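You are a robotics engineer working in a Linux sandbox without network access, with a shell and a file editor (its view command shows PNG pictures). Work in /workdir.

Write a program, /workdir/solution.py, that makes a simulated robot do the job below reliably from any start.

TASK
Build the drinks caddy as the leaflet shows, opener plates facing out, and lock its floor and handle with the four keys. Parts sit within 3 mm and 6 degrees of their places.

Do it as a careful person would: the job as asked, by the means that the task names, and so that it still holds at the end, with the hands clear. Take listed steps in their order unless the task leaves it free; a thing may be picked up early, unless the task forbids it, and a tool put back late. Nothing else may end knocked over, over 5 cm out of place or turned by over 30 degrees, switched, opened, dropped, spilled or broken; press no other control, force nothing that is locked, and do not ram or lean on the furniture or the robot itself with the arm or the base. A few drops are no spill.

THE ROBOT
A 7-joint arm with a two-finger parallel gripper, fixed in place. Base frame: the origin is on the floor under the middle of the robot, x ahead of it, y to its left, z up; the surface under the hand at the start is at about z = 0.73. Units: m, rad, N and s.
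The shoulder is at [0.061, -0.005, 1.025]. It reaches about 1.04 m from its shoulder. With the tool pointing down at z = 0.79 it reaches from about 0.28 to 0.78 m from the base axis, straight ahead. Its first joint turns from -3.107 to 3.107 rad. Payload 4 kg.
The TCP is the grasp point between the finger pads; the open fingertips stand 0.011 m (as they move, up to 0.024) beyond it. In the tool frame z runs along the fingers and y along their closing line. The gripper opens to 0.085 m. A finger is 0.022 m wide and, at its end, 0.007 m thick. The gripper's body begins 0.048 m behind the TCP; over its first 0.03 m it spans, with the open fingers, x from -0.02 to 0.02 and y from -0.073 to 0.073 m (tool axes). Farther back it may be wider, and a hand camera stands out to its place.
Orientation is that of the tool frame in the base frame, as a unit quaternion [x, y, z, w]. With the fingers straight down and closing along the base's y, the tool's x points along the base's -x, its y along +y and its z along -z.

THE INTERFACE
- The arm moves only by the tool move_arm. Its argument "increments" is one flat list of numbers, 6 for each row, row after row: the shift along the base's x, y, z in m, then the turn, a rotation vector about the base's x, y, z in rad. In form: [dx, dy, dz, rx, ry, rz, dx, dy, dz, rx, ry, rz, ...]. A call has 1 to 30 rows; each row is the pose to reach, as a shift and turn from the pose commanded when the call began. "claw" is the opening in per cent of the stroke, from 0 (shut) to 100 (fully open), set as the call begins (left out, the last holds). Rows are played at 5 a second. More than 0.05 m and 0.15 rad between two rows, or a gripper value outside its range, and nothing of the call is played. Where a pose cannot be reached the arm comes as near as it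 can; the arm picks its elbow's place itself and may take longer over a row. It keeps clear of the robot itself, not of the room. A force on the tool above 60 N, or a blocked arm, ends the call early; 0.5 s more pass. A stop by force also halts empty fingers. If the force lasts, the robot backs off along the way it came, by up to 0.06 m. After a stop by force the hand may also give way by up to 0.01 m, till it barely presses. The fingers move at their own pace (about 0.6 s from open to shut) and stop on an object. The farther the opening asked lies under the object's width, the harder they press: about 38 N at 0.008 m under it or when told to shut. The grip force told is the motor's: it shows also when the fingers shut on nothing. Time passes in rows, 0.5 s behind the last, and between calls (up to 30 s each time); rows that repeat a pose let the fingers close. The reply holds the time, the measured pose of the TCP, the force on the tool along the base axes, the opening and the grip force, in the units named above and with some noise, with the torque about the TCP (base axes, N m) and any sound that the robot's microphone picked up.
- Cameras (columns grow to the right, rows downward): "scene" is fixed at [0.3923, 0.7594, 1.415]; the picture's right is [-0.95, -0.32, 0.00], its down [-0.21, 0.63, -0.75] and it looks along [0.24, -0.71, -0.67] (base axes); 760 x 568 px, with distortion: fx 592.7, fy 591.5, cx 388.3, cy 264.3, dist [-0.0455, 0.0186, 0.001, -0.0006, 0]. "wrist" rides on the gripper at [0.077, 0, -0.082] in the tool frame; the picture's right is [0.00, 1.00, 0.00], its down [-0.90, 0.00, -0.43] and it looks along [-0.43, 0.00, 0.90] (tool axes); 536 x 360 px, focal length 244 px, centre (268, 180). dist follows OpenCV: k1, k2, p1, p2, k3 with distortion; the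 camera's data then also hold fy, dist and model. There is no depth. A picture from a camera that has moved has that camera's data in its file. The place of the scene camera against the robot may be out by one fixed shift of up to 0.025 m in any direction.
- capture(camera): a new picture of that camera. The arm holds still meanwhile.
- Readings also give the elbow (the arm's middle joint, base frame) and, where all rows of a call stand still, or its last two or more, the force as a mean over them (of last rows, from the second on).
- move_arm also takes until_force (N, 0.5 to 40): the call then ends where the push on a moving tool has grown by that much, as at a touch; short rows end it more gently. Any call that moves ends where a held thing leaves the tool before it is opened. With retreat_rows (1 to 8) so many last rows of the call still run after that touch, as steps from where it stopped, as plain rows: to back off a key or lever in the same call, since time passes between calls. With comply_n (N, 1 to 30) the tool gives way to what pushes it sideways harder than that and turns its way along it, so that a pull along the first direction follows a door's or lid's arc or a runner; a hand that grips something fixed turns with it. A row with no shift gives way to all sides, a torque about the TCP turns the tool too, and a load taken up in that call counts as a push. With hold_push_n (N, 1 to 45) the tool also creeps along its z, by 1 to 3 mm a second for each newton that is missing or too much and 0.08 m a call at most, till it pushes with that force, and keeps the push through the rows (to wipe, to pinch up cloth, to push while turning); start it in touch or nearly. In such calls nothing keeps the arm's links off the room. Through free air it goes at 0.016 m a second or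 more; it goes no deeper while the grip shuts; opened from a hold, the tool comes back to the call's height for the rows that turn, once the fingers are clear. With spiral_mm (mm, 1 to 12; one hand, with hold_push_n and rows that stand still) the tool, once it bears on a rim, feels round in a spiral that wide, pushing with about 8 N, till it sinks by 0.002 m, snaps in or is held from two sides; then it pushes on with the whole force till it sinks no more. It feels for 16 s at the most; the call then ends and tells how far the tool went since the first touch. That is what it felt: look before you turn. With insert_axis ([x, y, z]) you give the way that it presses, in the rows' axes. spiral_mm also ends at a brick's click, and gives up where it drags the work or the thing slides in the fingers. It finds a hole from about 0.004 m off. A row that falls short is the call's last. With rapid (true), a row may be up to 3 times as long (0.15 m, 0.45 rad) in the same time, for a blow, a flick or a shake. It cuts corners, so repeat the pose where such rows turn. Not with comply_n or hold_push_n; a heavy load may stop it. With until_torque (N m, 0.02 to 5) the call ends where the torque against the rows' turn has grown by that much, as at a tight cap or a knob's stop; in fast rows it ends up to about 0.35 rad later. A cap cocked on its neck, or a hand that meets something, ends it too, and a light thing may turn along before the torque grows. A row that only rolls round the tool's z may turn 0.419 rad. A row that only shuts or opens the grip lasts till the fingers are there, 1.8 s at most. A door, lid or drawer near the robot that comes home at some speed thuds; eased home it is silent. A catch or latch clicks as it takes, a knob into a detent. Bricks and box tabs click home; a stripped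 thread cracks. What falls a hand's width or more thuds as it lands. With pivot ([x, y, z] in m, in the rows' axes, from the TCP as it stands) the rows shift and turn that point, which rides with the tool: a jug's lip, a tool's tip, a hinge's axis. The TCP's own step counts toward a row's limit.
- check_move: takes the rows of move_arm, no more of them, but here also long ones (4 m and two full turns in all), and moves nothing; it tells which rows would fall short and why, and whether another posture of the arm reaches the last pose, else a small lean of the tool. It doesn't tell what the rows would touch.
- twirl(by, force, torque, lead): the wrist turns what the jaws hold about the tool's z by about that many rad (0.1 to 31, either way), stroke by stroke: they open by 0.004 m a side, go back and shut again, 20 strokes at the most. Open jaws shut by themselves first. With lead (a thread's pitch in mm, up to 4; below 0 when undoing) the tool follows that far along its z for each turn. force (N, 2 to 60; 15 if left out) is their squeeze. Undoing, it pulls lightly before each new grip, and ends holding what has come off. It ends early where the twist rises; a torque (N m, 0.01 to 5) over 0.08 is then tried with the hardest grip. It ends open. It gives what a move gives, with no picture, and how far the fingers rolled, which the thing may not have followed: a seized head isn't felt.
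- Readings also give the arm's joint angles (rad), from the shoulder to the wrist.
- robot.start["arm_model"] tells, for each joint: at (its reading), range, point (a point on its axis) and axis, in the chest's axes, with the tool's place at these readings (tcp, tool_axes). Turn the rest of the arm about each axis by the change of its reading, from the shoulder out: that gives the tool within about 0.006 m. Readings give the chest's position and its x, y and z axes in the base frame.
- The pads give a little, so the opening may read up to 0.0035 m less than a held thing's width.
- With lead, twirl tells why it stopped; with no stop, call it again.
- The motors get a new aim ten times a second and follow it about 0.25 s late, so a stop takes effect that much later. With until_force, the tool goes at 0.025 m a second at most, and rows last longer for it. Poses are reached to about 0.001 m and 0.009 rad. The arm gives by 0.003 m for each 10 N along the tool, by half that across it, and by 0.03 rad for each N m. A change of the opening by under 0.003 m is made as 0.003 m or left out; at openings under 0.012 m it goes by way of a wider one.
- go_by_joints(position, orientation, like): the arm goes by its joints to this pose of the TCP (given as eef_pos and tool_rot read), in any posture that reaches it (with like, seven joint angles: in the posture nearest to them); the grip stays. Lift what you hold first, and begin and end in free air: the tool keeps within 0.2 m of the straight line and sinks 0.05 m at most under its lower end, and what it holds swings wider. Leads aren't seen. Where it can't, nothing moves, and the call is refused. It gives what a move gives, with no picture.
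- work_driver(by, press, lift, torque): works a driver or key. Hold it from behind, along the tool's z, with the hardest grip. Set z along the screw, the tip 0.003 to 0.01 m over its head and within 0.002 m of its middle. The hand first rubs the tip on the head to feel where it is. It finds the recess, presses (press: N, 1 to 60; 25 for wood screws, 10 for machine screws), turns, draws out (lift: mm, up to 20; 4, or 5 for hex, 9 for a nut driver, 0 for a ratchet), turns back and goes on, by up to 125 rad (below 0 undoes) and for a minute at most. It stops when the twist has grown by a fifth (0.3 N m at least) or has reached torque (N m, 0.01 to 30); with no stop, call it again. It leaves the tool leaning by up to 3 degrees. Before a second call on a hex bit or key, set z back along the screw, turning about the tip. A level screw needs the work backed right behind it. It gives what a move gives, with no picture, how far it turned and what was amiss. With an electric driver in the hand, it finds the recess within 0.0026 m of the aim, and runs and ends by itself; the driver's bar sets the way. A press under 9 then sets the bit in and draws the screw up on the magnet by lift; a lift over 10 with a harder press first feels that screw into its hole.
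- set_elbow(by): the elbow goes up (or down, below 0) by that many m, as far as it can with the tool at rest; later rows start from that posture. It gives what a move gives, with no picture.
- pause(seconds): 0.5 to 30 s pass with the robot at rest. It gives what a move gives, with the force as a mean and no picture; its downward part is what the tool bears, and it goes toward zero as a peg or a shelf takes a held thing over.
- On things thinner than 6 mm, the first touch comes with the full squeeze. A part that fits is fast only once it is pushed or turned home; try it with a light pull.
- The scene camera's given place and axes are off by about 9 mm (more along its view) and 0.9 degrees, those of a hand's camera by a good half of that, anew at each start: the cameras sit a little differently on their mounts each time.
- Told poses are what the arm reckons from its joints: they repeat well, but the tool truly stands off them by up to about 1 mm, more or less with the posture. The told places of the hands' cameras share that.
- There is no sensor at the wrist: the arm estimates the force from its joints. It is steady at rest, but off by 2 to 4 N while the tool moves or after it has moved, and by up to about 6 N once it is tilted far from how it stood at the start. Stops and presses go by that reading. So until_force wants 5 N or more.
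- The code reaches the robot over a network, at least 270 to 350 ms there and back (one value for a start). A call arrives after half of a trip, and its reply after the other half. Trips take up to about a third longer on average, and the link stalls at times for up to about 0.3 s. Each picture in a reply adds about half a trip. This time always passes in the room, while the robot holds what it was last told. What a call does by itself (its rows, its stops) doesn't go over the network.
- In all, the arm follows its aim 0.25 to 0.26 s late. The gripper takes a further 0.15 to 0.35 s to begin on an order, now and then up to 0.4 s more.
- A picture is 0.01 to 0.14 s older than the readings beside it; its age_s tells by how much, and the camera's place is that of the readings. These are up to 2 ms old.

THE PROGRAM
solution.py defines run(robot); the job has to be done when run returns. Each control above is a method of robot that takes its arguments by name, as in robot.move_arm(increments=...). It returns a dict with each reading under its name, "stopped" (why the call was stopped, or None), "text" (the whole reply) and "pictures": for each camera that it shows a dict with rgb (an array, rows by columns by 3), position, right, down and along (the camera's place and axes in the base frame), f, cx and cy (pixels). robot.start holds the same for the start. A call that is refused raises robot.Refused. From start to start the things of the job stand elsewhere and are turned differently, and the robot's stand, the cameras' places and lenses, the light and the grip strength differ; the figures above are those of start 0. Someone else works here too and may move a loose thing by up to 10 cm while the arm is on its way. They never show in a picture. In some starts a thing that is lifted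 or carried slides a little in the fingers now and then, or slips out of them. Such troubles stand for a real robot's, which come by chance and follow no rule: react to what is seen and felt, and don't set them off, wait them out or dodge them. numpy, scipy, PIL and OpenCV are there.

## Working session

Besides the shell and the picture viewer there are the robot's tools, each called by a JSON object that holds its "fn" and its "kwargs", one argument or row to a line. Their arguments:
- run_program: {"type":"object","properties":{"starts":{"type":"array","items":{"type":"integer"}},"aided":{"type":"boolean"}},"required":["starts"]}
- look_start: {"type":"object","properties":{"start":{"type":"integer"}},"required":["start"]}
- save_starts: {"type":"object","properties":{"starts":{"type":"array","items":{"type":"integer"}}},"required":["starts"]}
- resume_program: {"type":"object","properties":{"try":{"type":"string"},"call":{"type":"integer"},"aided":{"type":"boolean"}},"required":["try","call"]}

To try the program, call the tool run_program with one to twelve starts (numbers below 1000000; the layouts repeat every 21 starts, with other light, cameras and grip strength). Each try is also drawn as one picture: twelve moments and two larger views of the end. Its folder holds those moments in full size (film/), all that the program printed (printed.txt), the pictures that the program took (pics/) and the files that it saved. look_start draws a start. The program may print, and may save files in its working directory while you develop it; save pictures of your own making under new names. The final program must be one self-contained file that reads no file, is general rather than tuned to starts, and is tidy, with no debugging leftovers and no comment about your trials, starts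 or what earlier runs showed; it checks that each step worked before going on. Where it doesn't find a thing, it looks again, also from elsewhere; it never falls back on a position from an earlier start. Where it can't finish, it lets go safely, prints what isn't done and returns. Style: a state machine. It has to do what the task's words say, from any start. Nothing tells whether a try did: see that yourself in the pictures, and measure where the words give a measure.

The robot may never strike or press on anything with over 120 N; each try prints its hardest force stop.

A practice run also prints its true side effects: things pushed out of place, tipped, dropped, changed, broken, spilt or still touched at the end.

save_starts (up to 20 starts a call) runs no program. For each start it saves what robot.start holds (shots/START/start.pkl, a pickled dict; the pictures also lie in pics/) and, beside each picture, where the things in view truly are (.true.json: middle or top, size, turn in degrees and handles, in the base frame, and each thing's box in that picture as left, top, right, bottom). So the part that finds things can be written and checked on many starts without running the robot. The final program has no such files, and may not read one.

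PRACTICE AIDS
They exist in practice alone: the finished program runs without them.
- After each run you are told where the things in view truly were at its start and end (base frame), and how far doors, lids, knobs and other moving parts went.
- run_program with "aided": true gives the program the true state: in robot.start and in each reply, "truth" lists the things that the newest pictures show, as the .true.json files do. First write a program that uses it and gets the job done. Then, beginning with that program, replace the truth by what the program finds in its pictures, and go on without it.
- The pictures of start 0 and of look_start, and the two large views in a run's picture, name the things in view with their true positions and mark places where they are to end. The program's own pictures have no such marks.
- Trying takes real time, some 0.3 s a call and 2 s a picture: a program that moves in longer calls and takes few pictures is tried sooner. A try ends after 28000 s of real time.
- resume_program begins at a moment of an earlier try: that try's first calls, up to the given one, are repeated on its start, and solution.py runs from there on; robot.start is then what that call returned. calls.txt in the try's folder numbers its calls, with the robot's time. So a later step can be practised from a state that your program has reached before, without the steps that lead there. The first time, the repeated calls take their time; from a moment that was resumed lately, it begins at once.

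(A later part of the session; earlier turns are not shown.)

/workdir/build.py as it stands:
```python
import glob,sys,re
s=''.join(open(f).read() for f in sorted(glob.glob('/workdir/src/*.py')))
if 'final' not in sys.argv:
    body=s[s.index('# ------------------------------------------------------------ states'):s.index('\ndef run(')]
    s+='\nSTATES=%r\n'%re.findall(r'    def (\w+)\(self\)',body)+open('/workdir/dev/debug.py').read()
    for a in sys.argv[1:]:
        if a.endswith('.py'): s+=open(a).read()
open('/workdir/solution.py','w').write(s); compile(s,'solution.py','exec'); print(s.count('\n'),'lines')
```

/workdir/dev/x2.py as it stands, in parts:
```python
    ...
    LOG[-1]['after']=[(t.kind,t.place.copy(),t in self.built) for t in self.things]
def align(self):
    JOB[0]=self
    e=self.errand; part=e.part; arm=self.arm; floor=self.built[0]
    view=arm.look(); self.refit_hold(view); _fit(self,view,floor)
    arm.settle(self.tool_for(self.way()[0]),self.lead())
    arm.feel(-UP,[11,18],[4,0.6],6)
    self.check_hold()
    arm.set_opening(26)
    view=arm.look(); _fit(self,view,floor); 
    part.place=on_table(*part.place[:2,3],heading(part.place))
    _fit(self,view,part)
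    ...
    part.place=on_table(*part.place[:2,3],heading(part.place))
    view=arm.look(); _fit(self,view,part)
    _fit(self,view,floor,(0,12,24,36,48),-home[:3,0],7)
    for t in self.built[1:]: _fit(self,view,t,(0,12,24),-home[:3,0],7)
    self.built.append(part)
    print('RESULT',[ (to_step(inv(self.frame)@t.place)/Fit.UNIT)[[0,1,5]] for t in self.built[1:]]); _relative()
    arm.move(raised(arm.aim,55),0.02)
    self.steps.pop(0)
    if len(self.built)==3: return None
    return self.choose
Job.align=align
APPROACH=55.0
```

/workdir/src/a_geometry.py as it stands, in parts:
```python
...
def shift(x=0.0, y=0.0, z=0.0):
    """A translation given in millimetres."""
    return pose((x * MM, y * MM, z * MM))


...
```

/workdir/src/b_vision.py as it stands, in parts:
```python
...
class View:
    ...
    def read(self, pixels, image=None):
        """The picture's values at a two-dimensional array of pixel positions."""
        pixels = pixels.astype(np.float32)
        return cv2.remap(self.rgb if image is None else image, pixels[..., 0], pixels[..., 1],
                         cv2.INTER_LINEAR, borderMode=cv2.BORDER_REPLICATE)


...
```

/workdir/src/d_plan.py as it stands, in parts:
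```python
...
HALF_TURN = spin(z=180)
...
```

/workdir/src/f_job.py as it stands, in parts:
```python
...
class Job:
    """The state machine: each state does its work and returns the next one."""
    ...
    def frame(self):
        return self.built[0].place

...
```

{"fn": "run_program", "kwargs": {
  "starts": [1,14,16,3],
  "aided": true
}}

```text
start 1: the program ran to its end; ended at 120 s after 67 calls; force stops 0; side effects: none; picture: runs/013_start1/film.png
truly, at the start (base frame, m): caddy floor middle [0.56, 0.07, 0.742], turned -102.0 degrees; caddy end middle [0.49, 0.378, 0.844], turned 89.0 degrees; caddy side middle [0.491, 0.434, 0.774], turned -91.0 degrees; cross divider middle [0.492, 0.486, 0.762], turned -91.0 degrees; caddy end middle [0.614, -0.124, 0.844], turned -93.0 degrees; caddy side middle [0.611, -0.18, 0.774], turned -93.0 degrees; short divider middle [0.608, -0.232, 0.762], turned -93.0 degrees; caddy handle middle [0.643, 0.368, 0.739], turned -80.0 degrees; tusk key middle [0.44, 0.31, 0.751], turned 69.0 degrees; tusk key middle [0.374, 0.329, 0.751], turned 132.0 degrees; tusk key middle [0.424, 0.031, 0.751], turned 42.0 degrees; tusk key middle [0.349, -0.051, 0.751], turned 25.0 degrees; end rack middle [0.491, 0.43, 0.743], turned -91.0 degrees; key block middle [0.368, 0.12, 0.742], turned -90.0 degrees
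truly, at the end (base frame, m): caddy floor middle [0.561, 0.068, 0.742], turned -102.0 degrees; caddy end middle [0.577, 0.144, 0.836], turned 78.0 degrees; caddy side middle [0.491, 0.434, 0.774], turned -91.0 degrees; cross divider middle [0.492, 0.486, 0.762], turned -91.0 degrees; caddy end middle [0.544, -0.009, 0.836], turned -103.0 degrees; caddy side middle [0.611, -0.18, 0.774], turned -93.0 degrees; short divider middle [0.608, -0.232, 0.762], turned -93.0 degrees; caddy handle middle [0.643, 0.368, 0.739], turned -80.0 degrees; tusk key middle [0.44, 0.31, 0.751], turned 69.0 degrees; tusk key middle [0.374, 0.329, 0.751], turned 132.0 degrees; tusk key middle [0.424, 0.031, 0.751], turned 42.0 degrees; tusk key middle [0.349, -0.051, 0.751], turned 25.0 degrees; board rack middle [0.611, -0.176, 0.743], turned -93.0 degrees; key block middle [0.368, 0.12, 0.742], turned -90.0 degrees; caddy leaflet middle [0.813, 0.158, 0.863], turned -89.0 degrees

start 14: the program ran to its end; ended at 119 s after 65 calls; force stops 0; side effects: none; picture: runs/013_start14/film.png
truly, at the start (base frame, m): caddy floor middle [0.545, 0.233, 0.742], turned 85.0 degrees; caddy end middle [0.571, 0.424, 0.844], turned 105.0 degrees; caddy side middle [0.556, 0.478, 0.774], turned -75.0 degrees; cross divider middle [0.542, 0.528, 0.762], turned -75.0 degrees; caddy end middle [0.549, -0.092, 0.844], turned -94.0 degrees; caddy side middle [0.546, -0.148, 0.774], turned -94.0 degrees; short divider middle [0.542, -0.2, 0.762], turned -94.0 degrees; caddy handle middle [0.675, 0.085, 0.739], turned -93.0 degrees; tusk key middle [0.423, 0.503, 0.751], turned -101.0 degrees; tusk key middle [0.361, 0.16, 0.751], turned 21.0 degrees; tusk key middle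 [0.42, -0.126, 0.751], turned -112.0 degrees; tusk key middle [0.405, 0.455, 0.751], turned -73.0 degrees; key block middle [0.418, 0.17, 0.742], turned -90.0 degrees; end rack middle [0.557, 0.474, 0.743], turned -75.0 degrees; caddy leaflet middle [0.863, 0.211, 0.863], turned -84.0 degrees
truly, at the end (base frame, m): caddy floor middle [0.545, 0.23, 0.742], turned 85.0 degrees; caddy end middle [0.551, 0.307, 0.836], turned 85.0 degrees; caddy side middle [0.556, 0.478, 0.774], turned -75.0 degrees; cross divider middle [0.542, 0.528, 0.762], turned -75.0 degrees; caddy end middle [0.539, 0.15, 0.836], turned -95.0 degrees; caddy side middle [0.546, -0.148, 0.774], turned -94.0 degrees; short divider middle [0.542, -0.2, 0.762], turned -94.0 degrees; caddy handle middle [0.675, 0.085, 0.739], turned -93.0 degrees; tusk key middle [0.423, 0.503, 0.751], turned -101.0 degrees; tusk key middle [0.361, 0.16, 0.751], turned 21.0 degrees; tusk key middle [0.42, -0.126, 0.751], turned -112.0 degrees; tusk key middle [0.405, 0.455, 0.751], turned -73.0 degrees; key block middle [0.418, 0.17, 0.742], turned -90.0 degrees; caddy leaflet middle [0.863, 0.211, 0.863], turned -84.0 degrees; board rack middle [0.546, -0.144, 0.743], turned -94.0 degrees; end rack middle [0.557, 0.474, 0.743], turned -75.0 degrees

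start 16: the program ran to its end; ended at 120 s after 67 calls; force stops 0; side effects: none; picture: runs/013_start16/film.png
truly, at the start (base frame, m): caddy floor middle [0.52, 0.049, 0.742], turned -91.0 degrees; caddy end middle [0.592, 0.328, 0.844], turned 85.0 degrees; caddy side middle [0.596, 0.384, 0.774], turned -95.0 degrees; cross divider middle [0.601, 0.436, 0.762], turned -95.0 degrees; caddy end middle [0.576, -0.167, 0.844], turned -111.0 degrees; caddy side middle [0.556, -0.22, 0.774], turned -111.0 degrees; short divider middle [0.537, -0.268, 0.762], turned -111.0 degrees; caddy handle middle [0.637, 0.151, 0.739], turned 87.0 degrees; tusk key middle [0.413, 0.238, 0.751], turned 57.0 degrees; tusk key middle [0.452, -0.14, 0.751], turned -149.0 degrees; tusk key middle [0.397, -0.222, 0.751], turned 28.0 degrees; tusk key middle [0.413, -0.096, 0.751], turned -128.0 degrees; board rack middle [0.557, -0.216, 0.743], turned -111.0 degrees; oil bottle middle [0.658, -0.48, 0.767], turned -90.0 degrees; polishing cloth middle [0.48, -0.53, 0.751], its own corners [[0.392, -0.496, 0.739], [0.439, -0.539, 0.732], [0.442, -0.583, 0.755], [0.603, -0.443, 0.731]], 28% lying open; caddy leaflet middle [0.793, -0.023, 0.863], turned -96.0 degrees
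truly, at the end (base frame, m): caddy floor middle [0.521, 0.048, 0.742], turned -92.0 degrees; caddy end middle [0.523, 0.125, 0.836], turned 88.0 degrees; caddy side middle [0.596, 0.384, 0.774], turned -95.0 degrees; cross divider middle [0.601, 0.436, 0.762], turned -95.0 degrees; caddy end middle [0.519, -0.031, 0.836], turned -92.0 degrees; caddy side middle [0.556, -0.22, 0.774], turned -111.0 degrees; short divider middle [0.537, -0.268, 0.762], turned -111.0 degrees; caddy handle middle [0.637, 0.151, 0.739], turned 87.0 degrees; tusk key middle [0.413, 0.238, 0.751], turned 57.0 degrees; tusk key middle [0.452, -0.14, 0.751], turned -149.0 degrees; tusk key middle [0.397, -0.222, 0.751], turned 28.0 degrees; tusk key middle [0.413, -0.096, 0.751], turned -128.0 degrees; key block middle [0.368, 0.07, 0.742], turned -90.0 degrees; board rack middle [0.557, -0.216, 0.743], turned -111.0 degrees; caddy leaflet middle [0.793, -0.023, 0.863], turned -96.0 degrees

start 3: the program ran to its end; ended at 114 s after 67 calls; force stops 0; side effects: none; picture: runs/013_start3/film.png
truly, at the start (base frame, m): caddy floor middle [0.572, 0.143, 0.742], turned -90.0 degrees; caddy end middle [0.564, 0.386, 0.844], turned 99.0 degrees; caddy side middle [0.554, 0.441, 0.774], turned -81.0 degrees; cross divider middle [0.546, 0.492, 0.762], turned -81.0 degrees; caddy end middle [0.535, -0.097, 0.844], turned -97.0 degrees; caddy side middle [0.528, -0.153, 0.774], turned -97.0 degrees; short divider middle [0.521, -0.204, 0.762], turned -97.0 degrees; caddy handle middle [0.693, 0.16, 0.739], turned -87.0 degrees; tusk key middle [0.433, -0.036, 0.751], turned 148.0 degrees; tusk key middle [0.4, 0.427, 0.751], turned 9.0 degrees; tusk key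 middle [0.42, -0.076, 0.751], turned 96.0 degrees; tusk key middle [0.616, -0.029, 0.751], turned 84.0 degrees; key block middle [0.418, 0.12, 0.742], turned -90.0 degrees; end rack middle [0.555, 0.437, 0.743], turned -81.0 degrees; caddy leaflet middle [0.828, 0.096, 0.863], turned -89.0 degrees; board rack middle [0.528, -0.149, 0.743], turned -97.0 degrees
truly, at the end (base frame, m): caddy floor middle [0.572, 0.142, 0.742], turned -90.0 degrees; caddy end middle [0.571, 0.219, 0.836], turned 90.0 degrees; caddy side middle [0.554, 0.441, 0.774], turned -80.0 degrees; cross divider middle [0.546, 0.492, 0.762], turned -80.0 degrees; caddy end middle [0.572, 0.061, 0.836], turned -90.0 degrees; caddy side middle [0.528, -0.153, 0.774], turned -97.0 degrees; short divider middle [0.521, -0.204, 0.762], turned -97.0 degrees; caddy handle middle [0.693, 0.16, 0.739], turned -87.0 degrees; tusk key middle [0.433, -0.036, 0.751], turned 148.0 degrees; tusk key middle [0.4, 0.427, 0.751], turned 9.0 degrees; tusk key middle [0.42, -0.076, 0.751], turned 96.0 degrees; tusk key middle [0.616, -0.029, 0.751], turned 84.0 degrees; key block middle [0.418, 0.12, 0.742], turned -90.0 degrees; caddy leaflet middle [0.828, 0.096, 0.863], turned -89.0 degrees; board rack middle [0.528, -0.149, 0.743], turned -97.0 degrees; end rack middle [0.555, 0.437, 0.743], turned -80.0 degrees
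```

```bash
cd /workdir; for s in 1 14 16 3; do echo "--- $s"; grep -E "^    fit|RESULT|truth|hold y|move 22|!!" runs/013_start$s/dbg.txt | tr -s ' ' | cut -c1-200; done
```

```text
--- 1
 fit floor 0.9 329 moved [-0.47 -0.19 -0.02 -0. 0. -0.02] rel 
 fit floor 0.89 345 moved [ 0.17 0.16 -0.25 -0. 0.01 -0.01] rel 
 fit end 0.86 233 moved [-0.08 1.32 -1.05 -0.05 -0.01 -0.05] rel [49.85 0.5 -0.56 -0.04 0.03 0.05]
 hold y 0.19629170301926901 rot [-2.57 0.97 1.68 0.23 0.36 0.04]
 [41] 79s move 22 [-10.88 -51.72 0.36 0. 0. 0. ] -> [0.5785, 0.1427, 0.9202] R[ 0.4 0.1 -0. ] F[0.6, 3.9, 0.0] T[0.04, 0.22, -0.32] w18.1 el1.36 
 fit end 0.84 233 moved [-1.35 1.02 -0.66 -0.03 -0.01 0.01] rel [-2.55 0.26 -0.13 -0.02 0.03 0.1 ]
 fit floor 0.98 255 moved [-2.43 -1.25 0.2 -0. 0.01 -0.02] rel 
RESULT [array([76.88, 1.53, 0.12])]
 truth floor [0.56, 0.068, 0.742] -102.0 t0: end[77, -1, 0]/-0/t0 key[-64, 125, 0]/-36/t0 leaflet[119, -135, 0]/-77/t0
 fit floor 0.84 192 moved [ 0.34 -0.19 -0.17 -0. -0. -0.01] rel 
 fit floor 0.85 248 moved [ 0.34 0.43 -0.31 -0. -0. 0.03] rel 
 fit end 0.86 237 moved [-0.6 -1.38 -0.61 0.06 0.04 -0.2 ] rel [49.39 -0.86 0.33 0.04 0.01 -0.4 ]
 hold y 0.2706714241105107 rot [-1.37 1.49 0.7 0.37 0.78 -0.06]
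 [64] 115s move 22 [12.11 50.98 0.43 0. 0. 0. ] -> [0.5455, -0.004, 0.9195] R[-0.3 0. 0.1] F[-0.3, -2.4, 0.6] T[0.0, -0.07, -0.11] w18.1 el1.38 
 fit end 0.91 207 moved [ 2.25 0.68 -0.18 0.06 -0.01 -0.08] rel [ 0.7 0.03 0.72 0.04 -0.04 -0.17]
 fit floor 0.99 149 moved [ 0.27 -0.73 0.16 0. -0. -0.1 ] rel 
 fit end 0.95 215 moved [ 1.88 -1.27 -0.57 -0.02 -0.04 -0.19] rel [-154.81 -0.86 -0.57 -0.03 0.05 -179.99]
RESULT [array([77.81, 0.86, 0.01]), array([-77.97, 0.58, 179.93])]
 truth floor [0.561, 0.068, 0.742] -102.0 t0: end[78, 0, 0]/-0/t0 end[-78, 0, 0]/179/t0 key[-65, 126, 0]/-36/t0 leaflet[119, -134, 0]/-77/t0
--- 14
 fit floor 0.9 289 moved [-0.22 -0.52 -0.23 -0. -0.01 0.04] rel 
 fit floor 0.87 299 moved [-0.07 0.15 -0.06 -0. -0.01 -0.01] rel 
 fit end 0.85 238 moved [ 1.08 1.21 0.08 -0.03 0. -0.28] rel [50.29 -0.43 0.39 -0.08 -0.27 -0.31]
 hold y 0.30244371956450466 rot [ 0.3 1.53 -0.32 0.37 -0.31 0.18]
 [39] 77s move 22 [ -4.84 -53.07 0.65 0. 0. 0. ] -> [0.5491, 0.3062, 0.9195] R[-0. -0.1 0. ] F[0.4, 1.7, -1.2] T[-0.28, -0.11, -0.11] w18.1 el1.33 
 fit end 0.87 236 moved [ 2.43 1.42 0.19 -0.02 -0.01 -0.4 ] rel [-2.13 0.55 0.25 -0.07 -0.28 -0.43]
 fit floor 0.95 209 moved [-2.92 0.24 -0.11 -0. -0.01 -0.12] rel 
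RESULT [array([77.79, 0.47, -0.31])]
 truth floor [0.544, 0.23, 0.742] 85.0 t0: end[77, 0, 0]/-0/t0
 fit floor 0.86 206 moved [ 0.47 -0.05 -0.23 0. -0.01 -0.01] rel 
 fit floor 0.86 268 moved [-0.05 0.24 -0.08 0. -0. -0.04] rel 
 fit end 0.87 242 moved [-0.75 -1.45 -0.04 0.03 0.01 -0.16] rel [49.15 -0.87 -0.47 0.09 0.26 -0.42]
 hold y -0.05003454262217377 rot [-2.44 1.32 1.46 0.42 0.68 0.13]
 [62] 115s move 22 [ 5.33 51.88 0.17 0. 0. 0. ] -> [0.5397, 0.1557, 0.9206] R[-0.6 -0.1 0.1] F[-1.1, -3.1, 1.3] T[-0.11, -0.07, -0.07] w18.1 el1.37 
 fit end 0.88 213 moved [-0.13 -0.85 0.37 0.06 -0. -0.05] rel [ 0.09 0.9 0.15 0.11 0.25 -0.2 ]
 fit floor 0.98 162 moved [ 0.62 -0.54 0.05 -0. 0. 0.36] rel 
 fit end 0.92 221 moved [ 1.4 0. -0.24 -0.01 0.03 -0.38] rel [-155.15 -0.38 0.36 0.36 -0.13 179. ]
RESULT [array([78.15, 0.38, -1. ]), array([-77.71, 0.12, 179.45])]
 truth floor [0.545, 0.23, 0.742] 85.0 t0: end[77, 1, 0]/-0/t0 end[-77, -1, 0]/180/t0
--- 16
 fit floor 0.9 330 moved [-0.16 -0.17 -0.21 -0.01 0. -0. ] rel 
 fit floor 0.89 352 moved [-0.09 0.41 -0.1 -0.01 0.01 -0.02] rel 
 fit end 0.86 243 moved [ 0.37 1.11 -0.12 0.04 -0.01 0.03] rel [50.16 1.51 1.28 0.07 -0.03 -0.07]
 hold y 0.7172302820794563 rot [-1.29 0.81 -0.45 0.03 0.49 -0.21]
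 [41] 78s move 22 [ 0.23 -53.18 0.42 0. 0. 0. ] -> [0.5237, 0.1235, 0.919] R[ 0.2 -0. -0.1] F[-1.4, 0.5, 1.3] T[-0.04, -0.11, -0.23] w18.0 el1.38 
 fit end 0.85 244 moved [-0.4 0.68 0.01 0.05 -0.02 -0.36] rel [-1.22 -0.29 1.4 0.08 -0.04 -0.57]
 fit floor 0.97 252 moved [-1.32 -1.03 0.2 -0.01 0.01 -0.37] rel 
RESULT [array([77.1 , 1.24, -0.19])]
 truth floor [0.521, 0.048, 0.742] -92.0 t0: end[77, 1, 0]/-0/t0 handle[107, -112, 0]/-1/t0
 fit floor 0.84 237 moved [ 0.43 0.02 -0.11 0. -0. -0. ] rel 
 fit floor 0.87 244 moved [-0.24 0.07 -0.11 -0. 0. 0.04] rel 
 fit end 0.87 243 moved [-0.77 0.91 -0.17 -0.03 0.01 -0.44] rel [49.55 0.55 1.13 -0.07 0.05 -0.69]
 hold y 0.39167067151699847 rot [-1.93 0.98 0.08 0.18 0.33 -0.11]
 [64] 115s move 22 [ 1.02 52.55 0.37 0. 0. 0. ] -> [0.5206, -0.0266, 0.9196] R[-0.6 -0.1 0.1] F[-0.6, -3.2, 0.5] T[0.12, -0.1, 0.21] w18.0 el1.39 
 fit end 0.9 212 moved [ 0.48 -0.72 0.05 -0.02 -0.01 -0.26] rel [ 0.68 -0.53 1.39 -0.05 0.02 -0.4 ]
 fit floor 0.96 148 moved [ 0.38 -0.25 0.11 0. -0. -0.11] rel 
 fit end 0.92 203 moved [ 1.34 -0.51 -1.6 -0.02 -0.02 0. ] rel [-154.86 -0.99 -0.29 0.1 0.11 179.89]
RESULT [array([77.86, 0.99, -0.11]), array([-78.07, 0.63, 179.71])]
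 truth floor [0.521, 0.048, 0.742] -92.0 t0: end[77, 1, 0]/-0/t0 end[-78, -1, 0]/-180/t0 handle[107, -112, 0]/-1/t0
--- 3
 fit floor 0.9 288 moved [-0.11 -0.15 -0.8 -0.01 0. 0.03] rel 
 fit floor 0.92 299 moved [-0.16 0.15 -0.24 -0.01 0. 0. ] rel 
 fit end 0.84 228 moved [ 0.46 0.32 -0.54 -0.04 -0.01 -0.25] rel [50.89 -0.73 1.24 -0.07 -0.09 -0.24]
 hold y -0.352592254213413 rot [-0.65 0.27 -0.12 0.19 0.58 -0.07]
 [41] 74s move 22 [ -0.57 -53.89 0.47 0. 0. 0. ] -> [0.5729, 0.2166, 0.9189] R[ 0.6 -0. 0.1] F[0.1, 0.5, 0.0] T[0.15, 0.01, 0.03] w17.8 el1.34 
 fit end 0.87 226 moved [ 1.01 0.38 -0.62 -0.03 -0.01 -0.18] rel [-0.94 0.28 1.09 -0.07 -0.08 -0.18]
 fit floor 0.98 199 moved [-0.98 0.26 0.27 -0. 0. -0.24] rel 
RESULT [array([77.03, 0.34, 0.07])]
 truth floor [0.572, 0.142, 0.742] -90.0 t0: end[77, 1, 0]/-0/t0 handle[18, -121, 0]/-177/t0
 fit floor 0.85 189 moved [ 0.31 -0.26 -0.07 0. 0. 0.05] rel 
 fit floor 0.83 194 moved [ 0.13 0.1 -0.14 -0. 0. -0.04] rel 
 fit end 0.88 227 moved [-0.16 0.38 -0.82 0.1 0.02 0.05] rel [50.43 0.15 0.55 0.13 0.1 0.09]
 hold y -0.04419916989599308 rot [-1.29 0.76 0.95 0.24 0.41 -0.37]
 [64] 110s move 22 [-0.1 53.43 0.33 0. 0. 0. ] -> [0.5732, 0.0687, 0.9199] R[-0.7 0.1 0. ] F[-2.0, -1.4, 2.3] T[-0.58, -0.31, 0.12] w17.8 el1.36 
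 fit end 0.84 197 moved [ 1.23 1.14 -0.67 0. -0.02 -0.16] rel [ 0.3 0.38 0.77 0.03 0.06 -0.12]
 fit floor 0.97 93 moved [ 0.34 -0.47 -0.05 0. -0. -0.01] rel 
 fit end 0.92 200 moved [ 1.44 -0.28 -1.11 -0.02 -0.02 -0.22] rel [-154.7 -0.7 -0.03 0.16 -0.13 179.86]
RESULT [array([77.7 , 0.7 , -0.14]), array([-77.64, 0.07, 179.89])]
 truth floor [0.572, 0.142, 0.742] -90.0 t0: end[77, 1, 0]/-0/t0 end[-77, 0, 0]/-180/t0 handle[18, -121, 0]/-177/t0
```

```bash
cd /workdir; python - <<'E'
s=open('dev/x2.py').read()
s=s.replace("def align(self):\n    JOB[0]=self\n","_align=Job.align\ndef align(self):\n    JOB[0]=self\n    if self.errand.part.kind!='end': return _align(self)\n")
s=s.replace("    if len(self.built)==3: return None\n","    if len(self.built)==3:\n        global APPROACH\n        APPROACH=40.0\n        for t,sd in zip(self.built[1:],(np.eye(4),HALF_TURN)): t.place=self.frame@sd@shift(77.2)\n")
open('dev/x3.py','w').write(s)
E
python build.py dev/x3.py; cat dev/mock.py; cd dev; time python mock.py 1 | tail -5; tail -5 ../runs/mock1/dbg.txt
```

```text
1199 lines
"""crude offline stand-in: kinematic arm, flat-shaded renderer, parts stick to the hand"""
import sys,os,pickle,numpy as np,cv2
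from scipy.spatial import HalfspaceIntersection, ConvexHull
import lib
from lib import *
COL={'floor':(235,195,140),'end':(150,105,55),'side':(225,185,125),'cross divider':(95,40,35),'short divider':(235,205,150),'handle':(235,210,160),'key':(85,55,42),'rack':(110,90,75),'key block':(120,100,85),'leaflet':(225,225,220),'hand':(35,35,35)}
def render(cam,things,f=244.1,S=1):
    W,H=536,360; im=np.zeros((H,W,3),np.float32); im[:]=(125,130,135); Z=np.full((H,W),9.,np.float32)
    for t in things:
        M=inv(cam)@t.place; sols=t.shape.solids[:9] if t.kind=='hand' else t.shape.solids
        for planes,pts in sols:
            P=apply(M,pts); 
            if P[:,2].max()<0.01: continue
            u=P[:,:2]/np.maximum(P[:,2:],0.005)*f+(268,180)
            x0,y0=np.clip(np.floor(u.min(0)),0,(W,H)).astype(int); x1,y1=np.clip(np.ceil(u.max(0))+1,0,(W,H)).astype(int)
            if x1<=x0 or y1<=y0: continue
            n=planes[:,:3]@M[:3,:3].T; d=planes[:,3]+n@M[:3,3]
            X,Y=np.meshgrid((np.arange(x0,x1)-268)/f,(np.arange(y0,y1)-180)/f); R=np.stack([X,Y,np.ones_like(X)],-1).astype(np.float32)
            k=R@n.T.astype(np.float32); k[np.abs(k)<1e-9]=1e-9; tt=d.astype(np.float32)/k
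            en=np.where(k<0,tt,0); i=en.argmax(-1); en=en.max(-1); le=np.where(k>0,tt,9).min(-1)
            m=(en<le)&(en>0)&(en<Z[y0:y1,x0:x1]); nw=planes[:,:3]@t.place[:3,:3].T
            sh=(0.62+0.38*nw[:,2]+0.13*nw[:,0]+0.07*nw[:,1])[i]
            if t.kind in('floor','handle','key block'):
                L=apply(inv(M),R*en[...,None])/MM
                for hx in ((-92.5,92.5) if t.kind!='key block' else (-66,-22,22,66)): sh=np.where((abs(L[...,0]-hx)<6.1)&(abs(L[...,1])<6.1),0.15,sh)
            Z[y0:y1,x0:x1][m]=en[m]; im[y0:y1,x0:x1][m]=sh[m][:,None]*COL[t.kind]
    return np.clip(cv2.GaussianBlur(im,(0,0),0.8)+np.random.randn(H,W,3)*1.5,0,255).astype(np.uint8)
class Mock:
    class Refused(Exception): pass
    def __init__(s,start,events=None):
        V,s.T=load(survey_logs()[start]); s.tool=pose((0.5,0.1,1.02),DOWN); s.w=85.2; s.held=None; s.t=0; s.events=events or (lambda m,n:None); s.n=0
        s.start=s.reply(); s.start['truth']=s.truth(); s.worst=99
    def truth(s):
        nm={'floor':'caddy floor'}; out=[]
        for t in s.T:
            p=t.place@shift(96.5)@spin(z=-90) if t.kind=='leaflet' else t.place
            out.append(dict(name=nm.get(t.kind,t.kind),centre=p[:3,3].round(4).tolist(),yaw=heading(p)/DEG,size=0,tilt=round(np.degrees(np.arccos(min(p[2,2],1)))),foot_top_z=[p[2,3],0]))
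        return out
    def reply(s,stop=None):
        s.t+=1.5; s.n+=1; s.events(s,s.n)
        return dict(stopped=stop,text='',time_s=s.t,eef_pos=s.tool[:3,3].round(4).tolist(),tool_rot=Rotation.from_matrix(s.tool[:3,:3]).as_quat().round(3).tolist(),contact_force=[0,0,0],ft_torque=[0,0,0],gripper_width=s.w/1000,gripper_force=0,elbow=[0,0,1.4],pictures={})
    def go_by_joints(s,position,orientation,like): s.tool=pose(position,Rotation.from_quat(orientation).as_matrix()); return s.reply()
    def pause(s,seconds): return s.reply()
    def grip(s,w):
        if s.held and w>s.w:
            p=s.held.place
            if s.held.kind=='short divider' and 0.78<p[2,3]<0.8: p[2,3]=0.778
            if abs(p[2,3]-TABLE)<0.003 and p[2,2]>0.97: s.held.place=on_table(*p[:2,3],heading(p))
            s.held=None
        if w<s.w and not s.held:
            for t in s.T:
                ys=np.arange(-s.w/2,s.w/2,0.1); inside=np.zeros(len(ys),bool)
                for dx in (-8,0,8):
                  for dz in (3,9):
                    P=apply(s.tool,np.c_[ys*0+dx,ys,ys*0+finger_swing(s.w)[1]-dz]*MM)
                    for pl in Solids([t]).planes: inside|=((P@pl[:,:3].T-pl[:,3]).max(1)<0)
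                if inside.any() and np.ptp(ys[inside])>w:
                    t.place=pose(-s.tool[:3,1]*(ys[inside].max()+ys[inside].min())/2*MM)@t.place
                    H=inv(s.tool)@t.place; a=H[:3,np.abs(H[1,:3]).argmax()]; a=a*np.sign(a[1]); c=shift(z=finger_swing(s.w)[1]-6)
                    H=c@pose(rotation=turn(np.cross(a,[0,1,0])))@inv(c)@H; t.place=s.tool@H
                    s.held=t; s.H=H; s.w=min((6,8,11,18,26,28,48,50,72),key=lambda x:abs(x-np.ptp(ys[inside])+0.7)); return
        if not s.held: s.w=w
    def move_arm(s,increments,claw=None,until_force=None,**k):
        R=np.reshape(increments,(-1,6)); assert 1<=len(R)<=30
        d=np.diff(np.vstack([np.zeros(6),R]),axis=0)
        if np.linalg.norm(d[:,:3],axis=1).max()>0.05: raise s.Refused('long row')
        if claw is not None: s.grip(claw*0.852)
        t0=s.tool; other=Solids([t for t in s.T if t is not s.held]+[TABLE_TOP])
        for r in R:
            new=stepped(t0,r)
            if reach_margin(new)<-3: print('MOCK out of reach',s.n,reach_margin(new))
            g=other.gap(bare_hand(round(s.w)),new)/MM
            if g<0 and not until_force: print('MOCK hand hits',s.n,round(g,1))
            if s.held:
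                p=new@s.H; low=min(q[:,2].min() for q in Solids([Thing(s.held.kind,p)]).points)
                if low<TABLE-1e-5 and until_force and r[2]<-1e-3:
                    s.tool=raised(new,(TABLE-low)/MM); s.held.place=s.tool@s.H; return s.reply('force')
                fl=[t for t in s.T if t.kind=='floor'][0]; q=(inv(fl.place)@p)[:3,3]/MM
                home={'key':2 if q[2]<100 else 169,'side':24,'cross divider':48}.get(s.held.kind)
                if home and until_force and r[2]<-1e-3 and abs(q[0])<100 and abs(q[1])<80 and q[2]<home:
                    s.tool=raised(new,home-q[2]); s.held.place=s.tool@s.H; return s.reply('force')
                s.held.place=p
            s.tool=new
        return s.reply()
    def capture(s,camera):
        cam=s.tool@CAMERA_MOUNT; s.n+=1
        rgb=render(cam@from_step(np.array([2,-3,4,.2,-.3,.2])*Fit.UNIT),s.T+[Thing('hand',s.tool,hand_shape(s.w))])
        return dict(truth=s.truth(),pictures={'wrist':dict(rgb=rgb,position=cam[:3,3],right=cam[:3,0],down=cam[:3,1],along=cam[:3,2],f=244.1,cx=268,cy=180)})
def play(start,events=None):
    d=f'/workdir/runs/mock{start}'; os.makedirs(d,exist_ok=True); os.chdir(d)
    g={}; exec(compile(open('/workdir/solution.py').read(),'solution.py','exec'),g); m=Mock(start,events); g['run'](m); return m
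if __name__=='__main__':
    for a in sys.argv[1:]: t0=time.time(); m=play(int(a)); print('mock',a,m.n,'calls',round(time.time()-t0),'s')
MOCK hand hits 151 -2.5
!! trouble in check : the floor is not where it was
Not done: the floor is not where it was

mock 1 209 calls 13 s
  check
    [208] picture 48
!! trouble in check : the floor is not where it was
Not done: the floor is not where it was
cpu 20
real	0m13.903s
user	0m20.497s
sys	0m0.692s
```

{"fn": "run_program", "kwargs": {
  "starts": [1,14,16,4],
  "aided": true
}}

```text
start 1: the program ran to its end; ended at 105 s after 56 calls; force stops 0; side effects: caddy end1 is still touched; picture: runs/014_start1/film.png
truly, at the start (base frame, m): caddy floor middle [0.56, 0.07, 0.742], turned -102.0 degrees; caddy end middle [0.49, 0.378, 0.844], turned 89.0 degrees; caddy side middle [0.491, 0.434, 0.774], turned -91.0 degrees; cross divider middle [0.492, 0.486, 0.762], turned -91.0 degrees; caddy end middle [0.614, -0.124, 0.844], turned -93.0 degrees; caddy side middle [0.611, -0.18, 0.774], turned -93.0 degrees; short divider middle [0.608, -0.232, 0.762], turned -93.0 degrees; caddy handle middle [0.643, 0.368, 0.739], turned -80.0 degrees; tusk key middle [0.44, 0.31, 0.751], turned 69.0 degrees; tusk key middle [0.374, 0.329, 0.751], turned 132.0 degrees; tusk key middle [0.424, 0.031, 0.751], turned 42.0 degrees; tusk key middle [0.349, -0.051, 0.751], turned 25.0 degrees; end rack middle [0.491, 0.43, 0.743], turned -91.0 degrees; key block middle [0.368, 0.12, 0.742], turned -90.0 degrees
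truly, at the end (base frame, m): caddy floor middle [0.557, 0.027, 0.742], turned -96.0 degrees; caddy end middle [0.577, 0.144, 0.836], turned 78.0 degrees; caddy side middle [0.491, 0.434, 0.774], turned -91.0 degrees; cross divider middle [0.492, 0.486, 0.762], turned -91.0 degrees; caddy end middle [0.544, -0.1, 0.862], turned -97.0 degrees; caddy side middle [0.611, -0.18, 0.774], turned -93.0 degrees; short divider middle [0.608, -0.232, 0.762], turned -93.0 degrees; caddy handle middle [0.643, 0.368, 0.739], turned -80.0 degrees; tusk key middle [0.44, 0.31, 0.751], turned 69.0 degrees; tusk key middle [0.374, 0.329, 0.751], turned 132.0 degrees; tusk key middle [0.424, 0.031, 0.751], turned 42.0 degrees; tusk key middle [0.349, -0.051, 0.751], turned 25.0 degrees; board rack middle [0.611, -0.176, 0.743], turned -93.0 degrees; key block middle [0.368, 0.12, 0.742], turned -90.0 degrees; caddy leaflet middle [0.813, 0.158, 0.863], turned -89.0 degrees; oil bottle middle [0.658, -0.43, 0.767], turned -90.0 degrees
!! trouble in carry : the arm did not get to its pose (None)
Not done: the arm did not get to its pose (None)

start 14: the program ran to its end; ended at 135 s after 75 calls; force stops 0; side effects: caddy key2 is still touched; picture: runs/014_start14/film.png
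truly, at the start (base frame, m): caddy floor middle [0.545, 0.233, 0.742], turned 85.0 degrees; caddy end middle [0.571, 0.424, 0.844], turned 105.0 degrees; caddy side middle [0.556, 0.478, 0.774], turned -75.0 degrees; cross divider middle [0.542, 0.528, 0.762], turned -75.0 degrees; caddy end middle [0.549, -0.092, 0.844], turned -94.0 degrees; caddy side middle [0.546, -0.148, 0.774], turned -94.0 degrees; short divider middle [0.542, -0.2, 0.762], turned -94.0 degrees; caddy handle middle [0.675, 0.085, 0.739], turned -93.0 degrees; tusk key middle [0.423, 0.503, 0.751], turned -101.0 degrees; tusk key middle [0.361, 0.16, 0.751], turned 21.0 degrees; tusk key middle [0.42, -0.126, 0.751], turned -112.0 degrees; tusk key middle [0.405, 0.455, 0.751], turned -73.0 degrees; key block middle [0.418, 0.17, 0.742], turned -90.0 degrees; end rack middle [0.557, 0.474, 0.743], turned -75.0 degrees; caddy leaflet middle [0.863, 0.211, 0.863], turned -84.0 degrees
truly, at the end (base frame, m): caddy floor middle [0.546, 0.231, 0.742], turned 85.0 degrees; caddy end middle [0.552, 0.308, 0.836], turned 85.0 degrees; cross divider middle [0.542, 0.528, 0.762], turned -75.0 degrees; caddy end middle [0.54, 0.153, 0.836], turned -95.0 degrees; caddy side middle [0.546, -0.148, 0.774], turned -94.0 degrees; short divider middle [0.542, -0.2, 0.762], turned -94.0 degrees; caddy handle middle [0.675, 0.085, 0.739], turned -93.0 degrees; tusk key middle [0.423, 0.503, 0.751], turned -101.0 degrees; tusk key middle [0.361, 0.16, 0.751], turned 21.0 degrees; tusk key middle [0.42, -0.125, 0.776], turned -112.0 degrees; tusk key middle [0.405, 0.455, 0.751], turned -73.0 degrees; board rack middle [0.546, -0.144, 0.743], turned -94.0 degrees; key block middle [0.418, 0.17, 0.742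], turned -90.0 degrees; oil bottle middle [0.708, -0.38, 0.767], turned -90.0 degrees
!! trouble in carry : no clear way for the arm
Not done: no clear way for the arm

start 16: the program ran to its end; ended at 174 s after 101 calls; force stops 0; side effects: caddy key1 is still touched; picture: runs/014_start16/film.png
truly, at the start (base frame, m): caddy floor middle [0.52, 0.049, 0.742], turned -91.0 degrees; caddy end middle [0.592, 0.328, 0.844], turned 85.0 degrees; caddy side middle [0.596, 0.384, 0.774], turned -95.0 degrees; cross divider middle [0.601, 0.436, 0.762], turned -95.0 degrees; caddy end middle [0.576, -0.167, 0.844], turned -111.0 degrees; caddy side middle [0.556, -0.22, 0.774], turned -111.0 degrees; short divider middle [0.537, -0.268, 0.762], turned -111.0 degrees; caddy handle middle [0.637, 0.151, 0.739], turned 87.0 degrees; tusk key middle [0.413, 0.238, 0.751], turned 57.0 degrees; tusk key middle [0.452, -0.14, 0.751], turned -149.0 degrees; tusk key middle [0.397, -0.222, 0.751], turned 28.0 degrees; tusk key middle [0.413, -0.096, 0.751], turned -128.0 degrees; board rack middle [0.557, -0.216, 0.743], turned -111.0 degrees; oil bottle middle [0.658, -0.48, 0.767], turned -90.0 degrees; polishing cloth middle [0.48, -0.53, 0.751], its own corners [[0.392, -0.496, 0.739], [0.439, -0.539, 0.732], [0.442, -0.583, 0.755], [0.603, -0.443, 0.731]], 28% lying open; caddy leaflet middle [0.793, -0.023, 0.863], turned -96.0 degrees
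truly, at the end (base frame, m): caddy floor middle [0.524, 0.091, 0.744], turned -95.0 degrees; caddy end middle [0.53, 0.164, 0.841], turned 85.0 degrees; caddy side middle [0.596, 0.384, 0.774], turned -95.0 degrees; cross divider middle [0.601, 0.436, 0.762], turned -95.0 degrees; caddy end middle [0.515, 0.045, 0.763], turned -95.0 degrees; caddy side middle [0.556, -0.22, 0.774], turned -111.0 degrees; short divider middle [0.537, -0.268, 0.762], turned -111.0 degrees; caddy handle middle [0.637, 0.151, 0.739], turned 87.0 degrees; tusk key middle [0.532, 0.182, 0.759], turned 85.0 degrees; tusk key middle [0.515, -0.017, 0.791], turned 85.0 degrees; tusk key middle [0.397, -0.222, 0.751], turned 28.0 degrees; tusk key middle [0.413, -0.096, 0.751], turned -128.0 degrees; key block middle [0.368, 0.07, 0.742], turned -90.0 degrees; board rack middle [0.557, -0.216, 0.743], turned -111.0 degrees; caddy leaflet middle [0.793, -0.023, 0.863], turned -96.0 degrees; end rack middle [0.596, 0.38, 0.743], turned -95.0 degrees
!! trouble in align : the floor is not where it was
Not done: the floor is not where it was

start 4: the program ran to its end; ended at 131 s after 75 calls; force stops 0; side effects: caddy key3 is still touched; picture: runs/014_start4/film.png
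truly, at the start (base frame, m): caddy floor middle [0.557, 0.245, 0.742], turned -90.0 degrees; caddy end middle [0.564, 0.441, 0.844], turned 84.0 degrees; caddy side middle [0.57, 0.497, 0.774], turned -96.0 degrees; cross divider middle [0.576, 0.549, 0.762], turned -96.0 degrees; caddy end middle [0.577, -0.023, 0.844], turned -87.0 degrees; caddy side middle [0.58, -0.079, 0.774], turned -87.0 degrees; short divider middle [0.583, -0.131, 0.762], turned -87.0 degrees; caddy handle middle [0.69, 0.212, 0.739], turned -81.0 degrees; tusk key middle [0.431, 0.413, 0.751], turned 130.0 degrees; tusk key middle [0.564, 0.039, 0.751], turned -167.0 degrees; tusk key middle [0.383, 0.047, 0.751], turned -106.0 degrees; tusk key middle [0.472, 0.07, 0.751], turned 2.0 degrees; key block middle [0.418, 0.22, 0.742], turned -90.0 degrees; end rack middle [0.57, 0.493, 0.743], turned -96.0 degrees; caddy leaflet middle [0.874, 0.269, 0.863], turned -79.0 degrees; board rack middle [0.58, -0.075, 0.743], turned -87.0 degrees
truly, at the end (base frame, m): caddy floor middle [0.559, 0.244, 0.742], turned -90.0 degrees; caddy end middle [0.559, 0.321, 0.836], turned 90.0 degrees; caddy side middle [0.57, 0.497, 0.774], turned -96.0 degrees; cross divider middle [0.576, 0.549, 0.762], turned -96.0 degrees; caddy end middle [0.559, 0.166, 0.836], turned -90.0 degrees; caddy side middle [0.58, -0.079, 0.774], turned -87.0 degrees; short divider middle [0.583, -0.131, 0.762], turned -87.0 degrees; caddy handle middle [0.69, 0.212, 0.739], turned -81.0 degrees; tusk key middle [0.431, 0.413, 0.751], turned 130.0 degrees; tusk key middle [0.564, 0.039, 0.751], turned -167.0 degrees; tusk key middle [0.383, 0.047, 0.751], turned -106.0 degrees; tusk key middle [0.472, 0.07, 0.776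], turned 2.0 degrees; key block middle [0.418, 0.22, 0.742], turned -90.0 degrees; board rack middle [0.58, -0.075, 0.743], turned -87.0 degrees; caddy leaflet middle [0.874, 0.269, 0.863], turned -79.0 degrees; end rack middle [0.57, 0.493, 0.743], turned -96.0 degrees
!! trouble in carry : no clear way for the arm
Not done: no clear way for the arm
```

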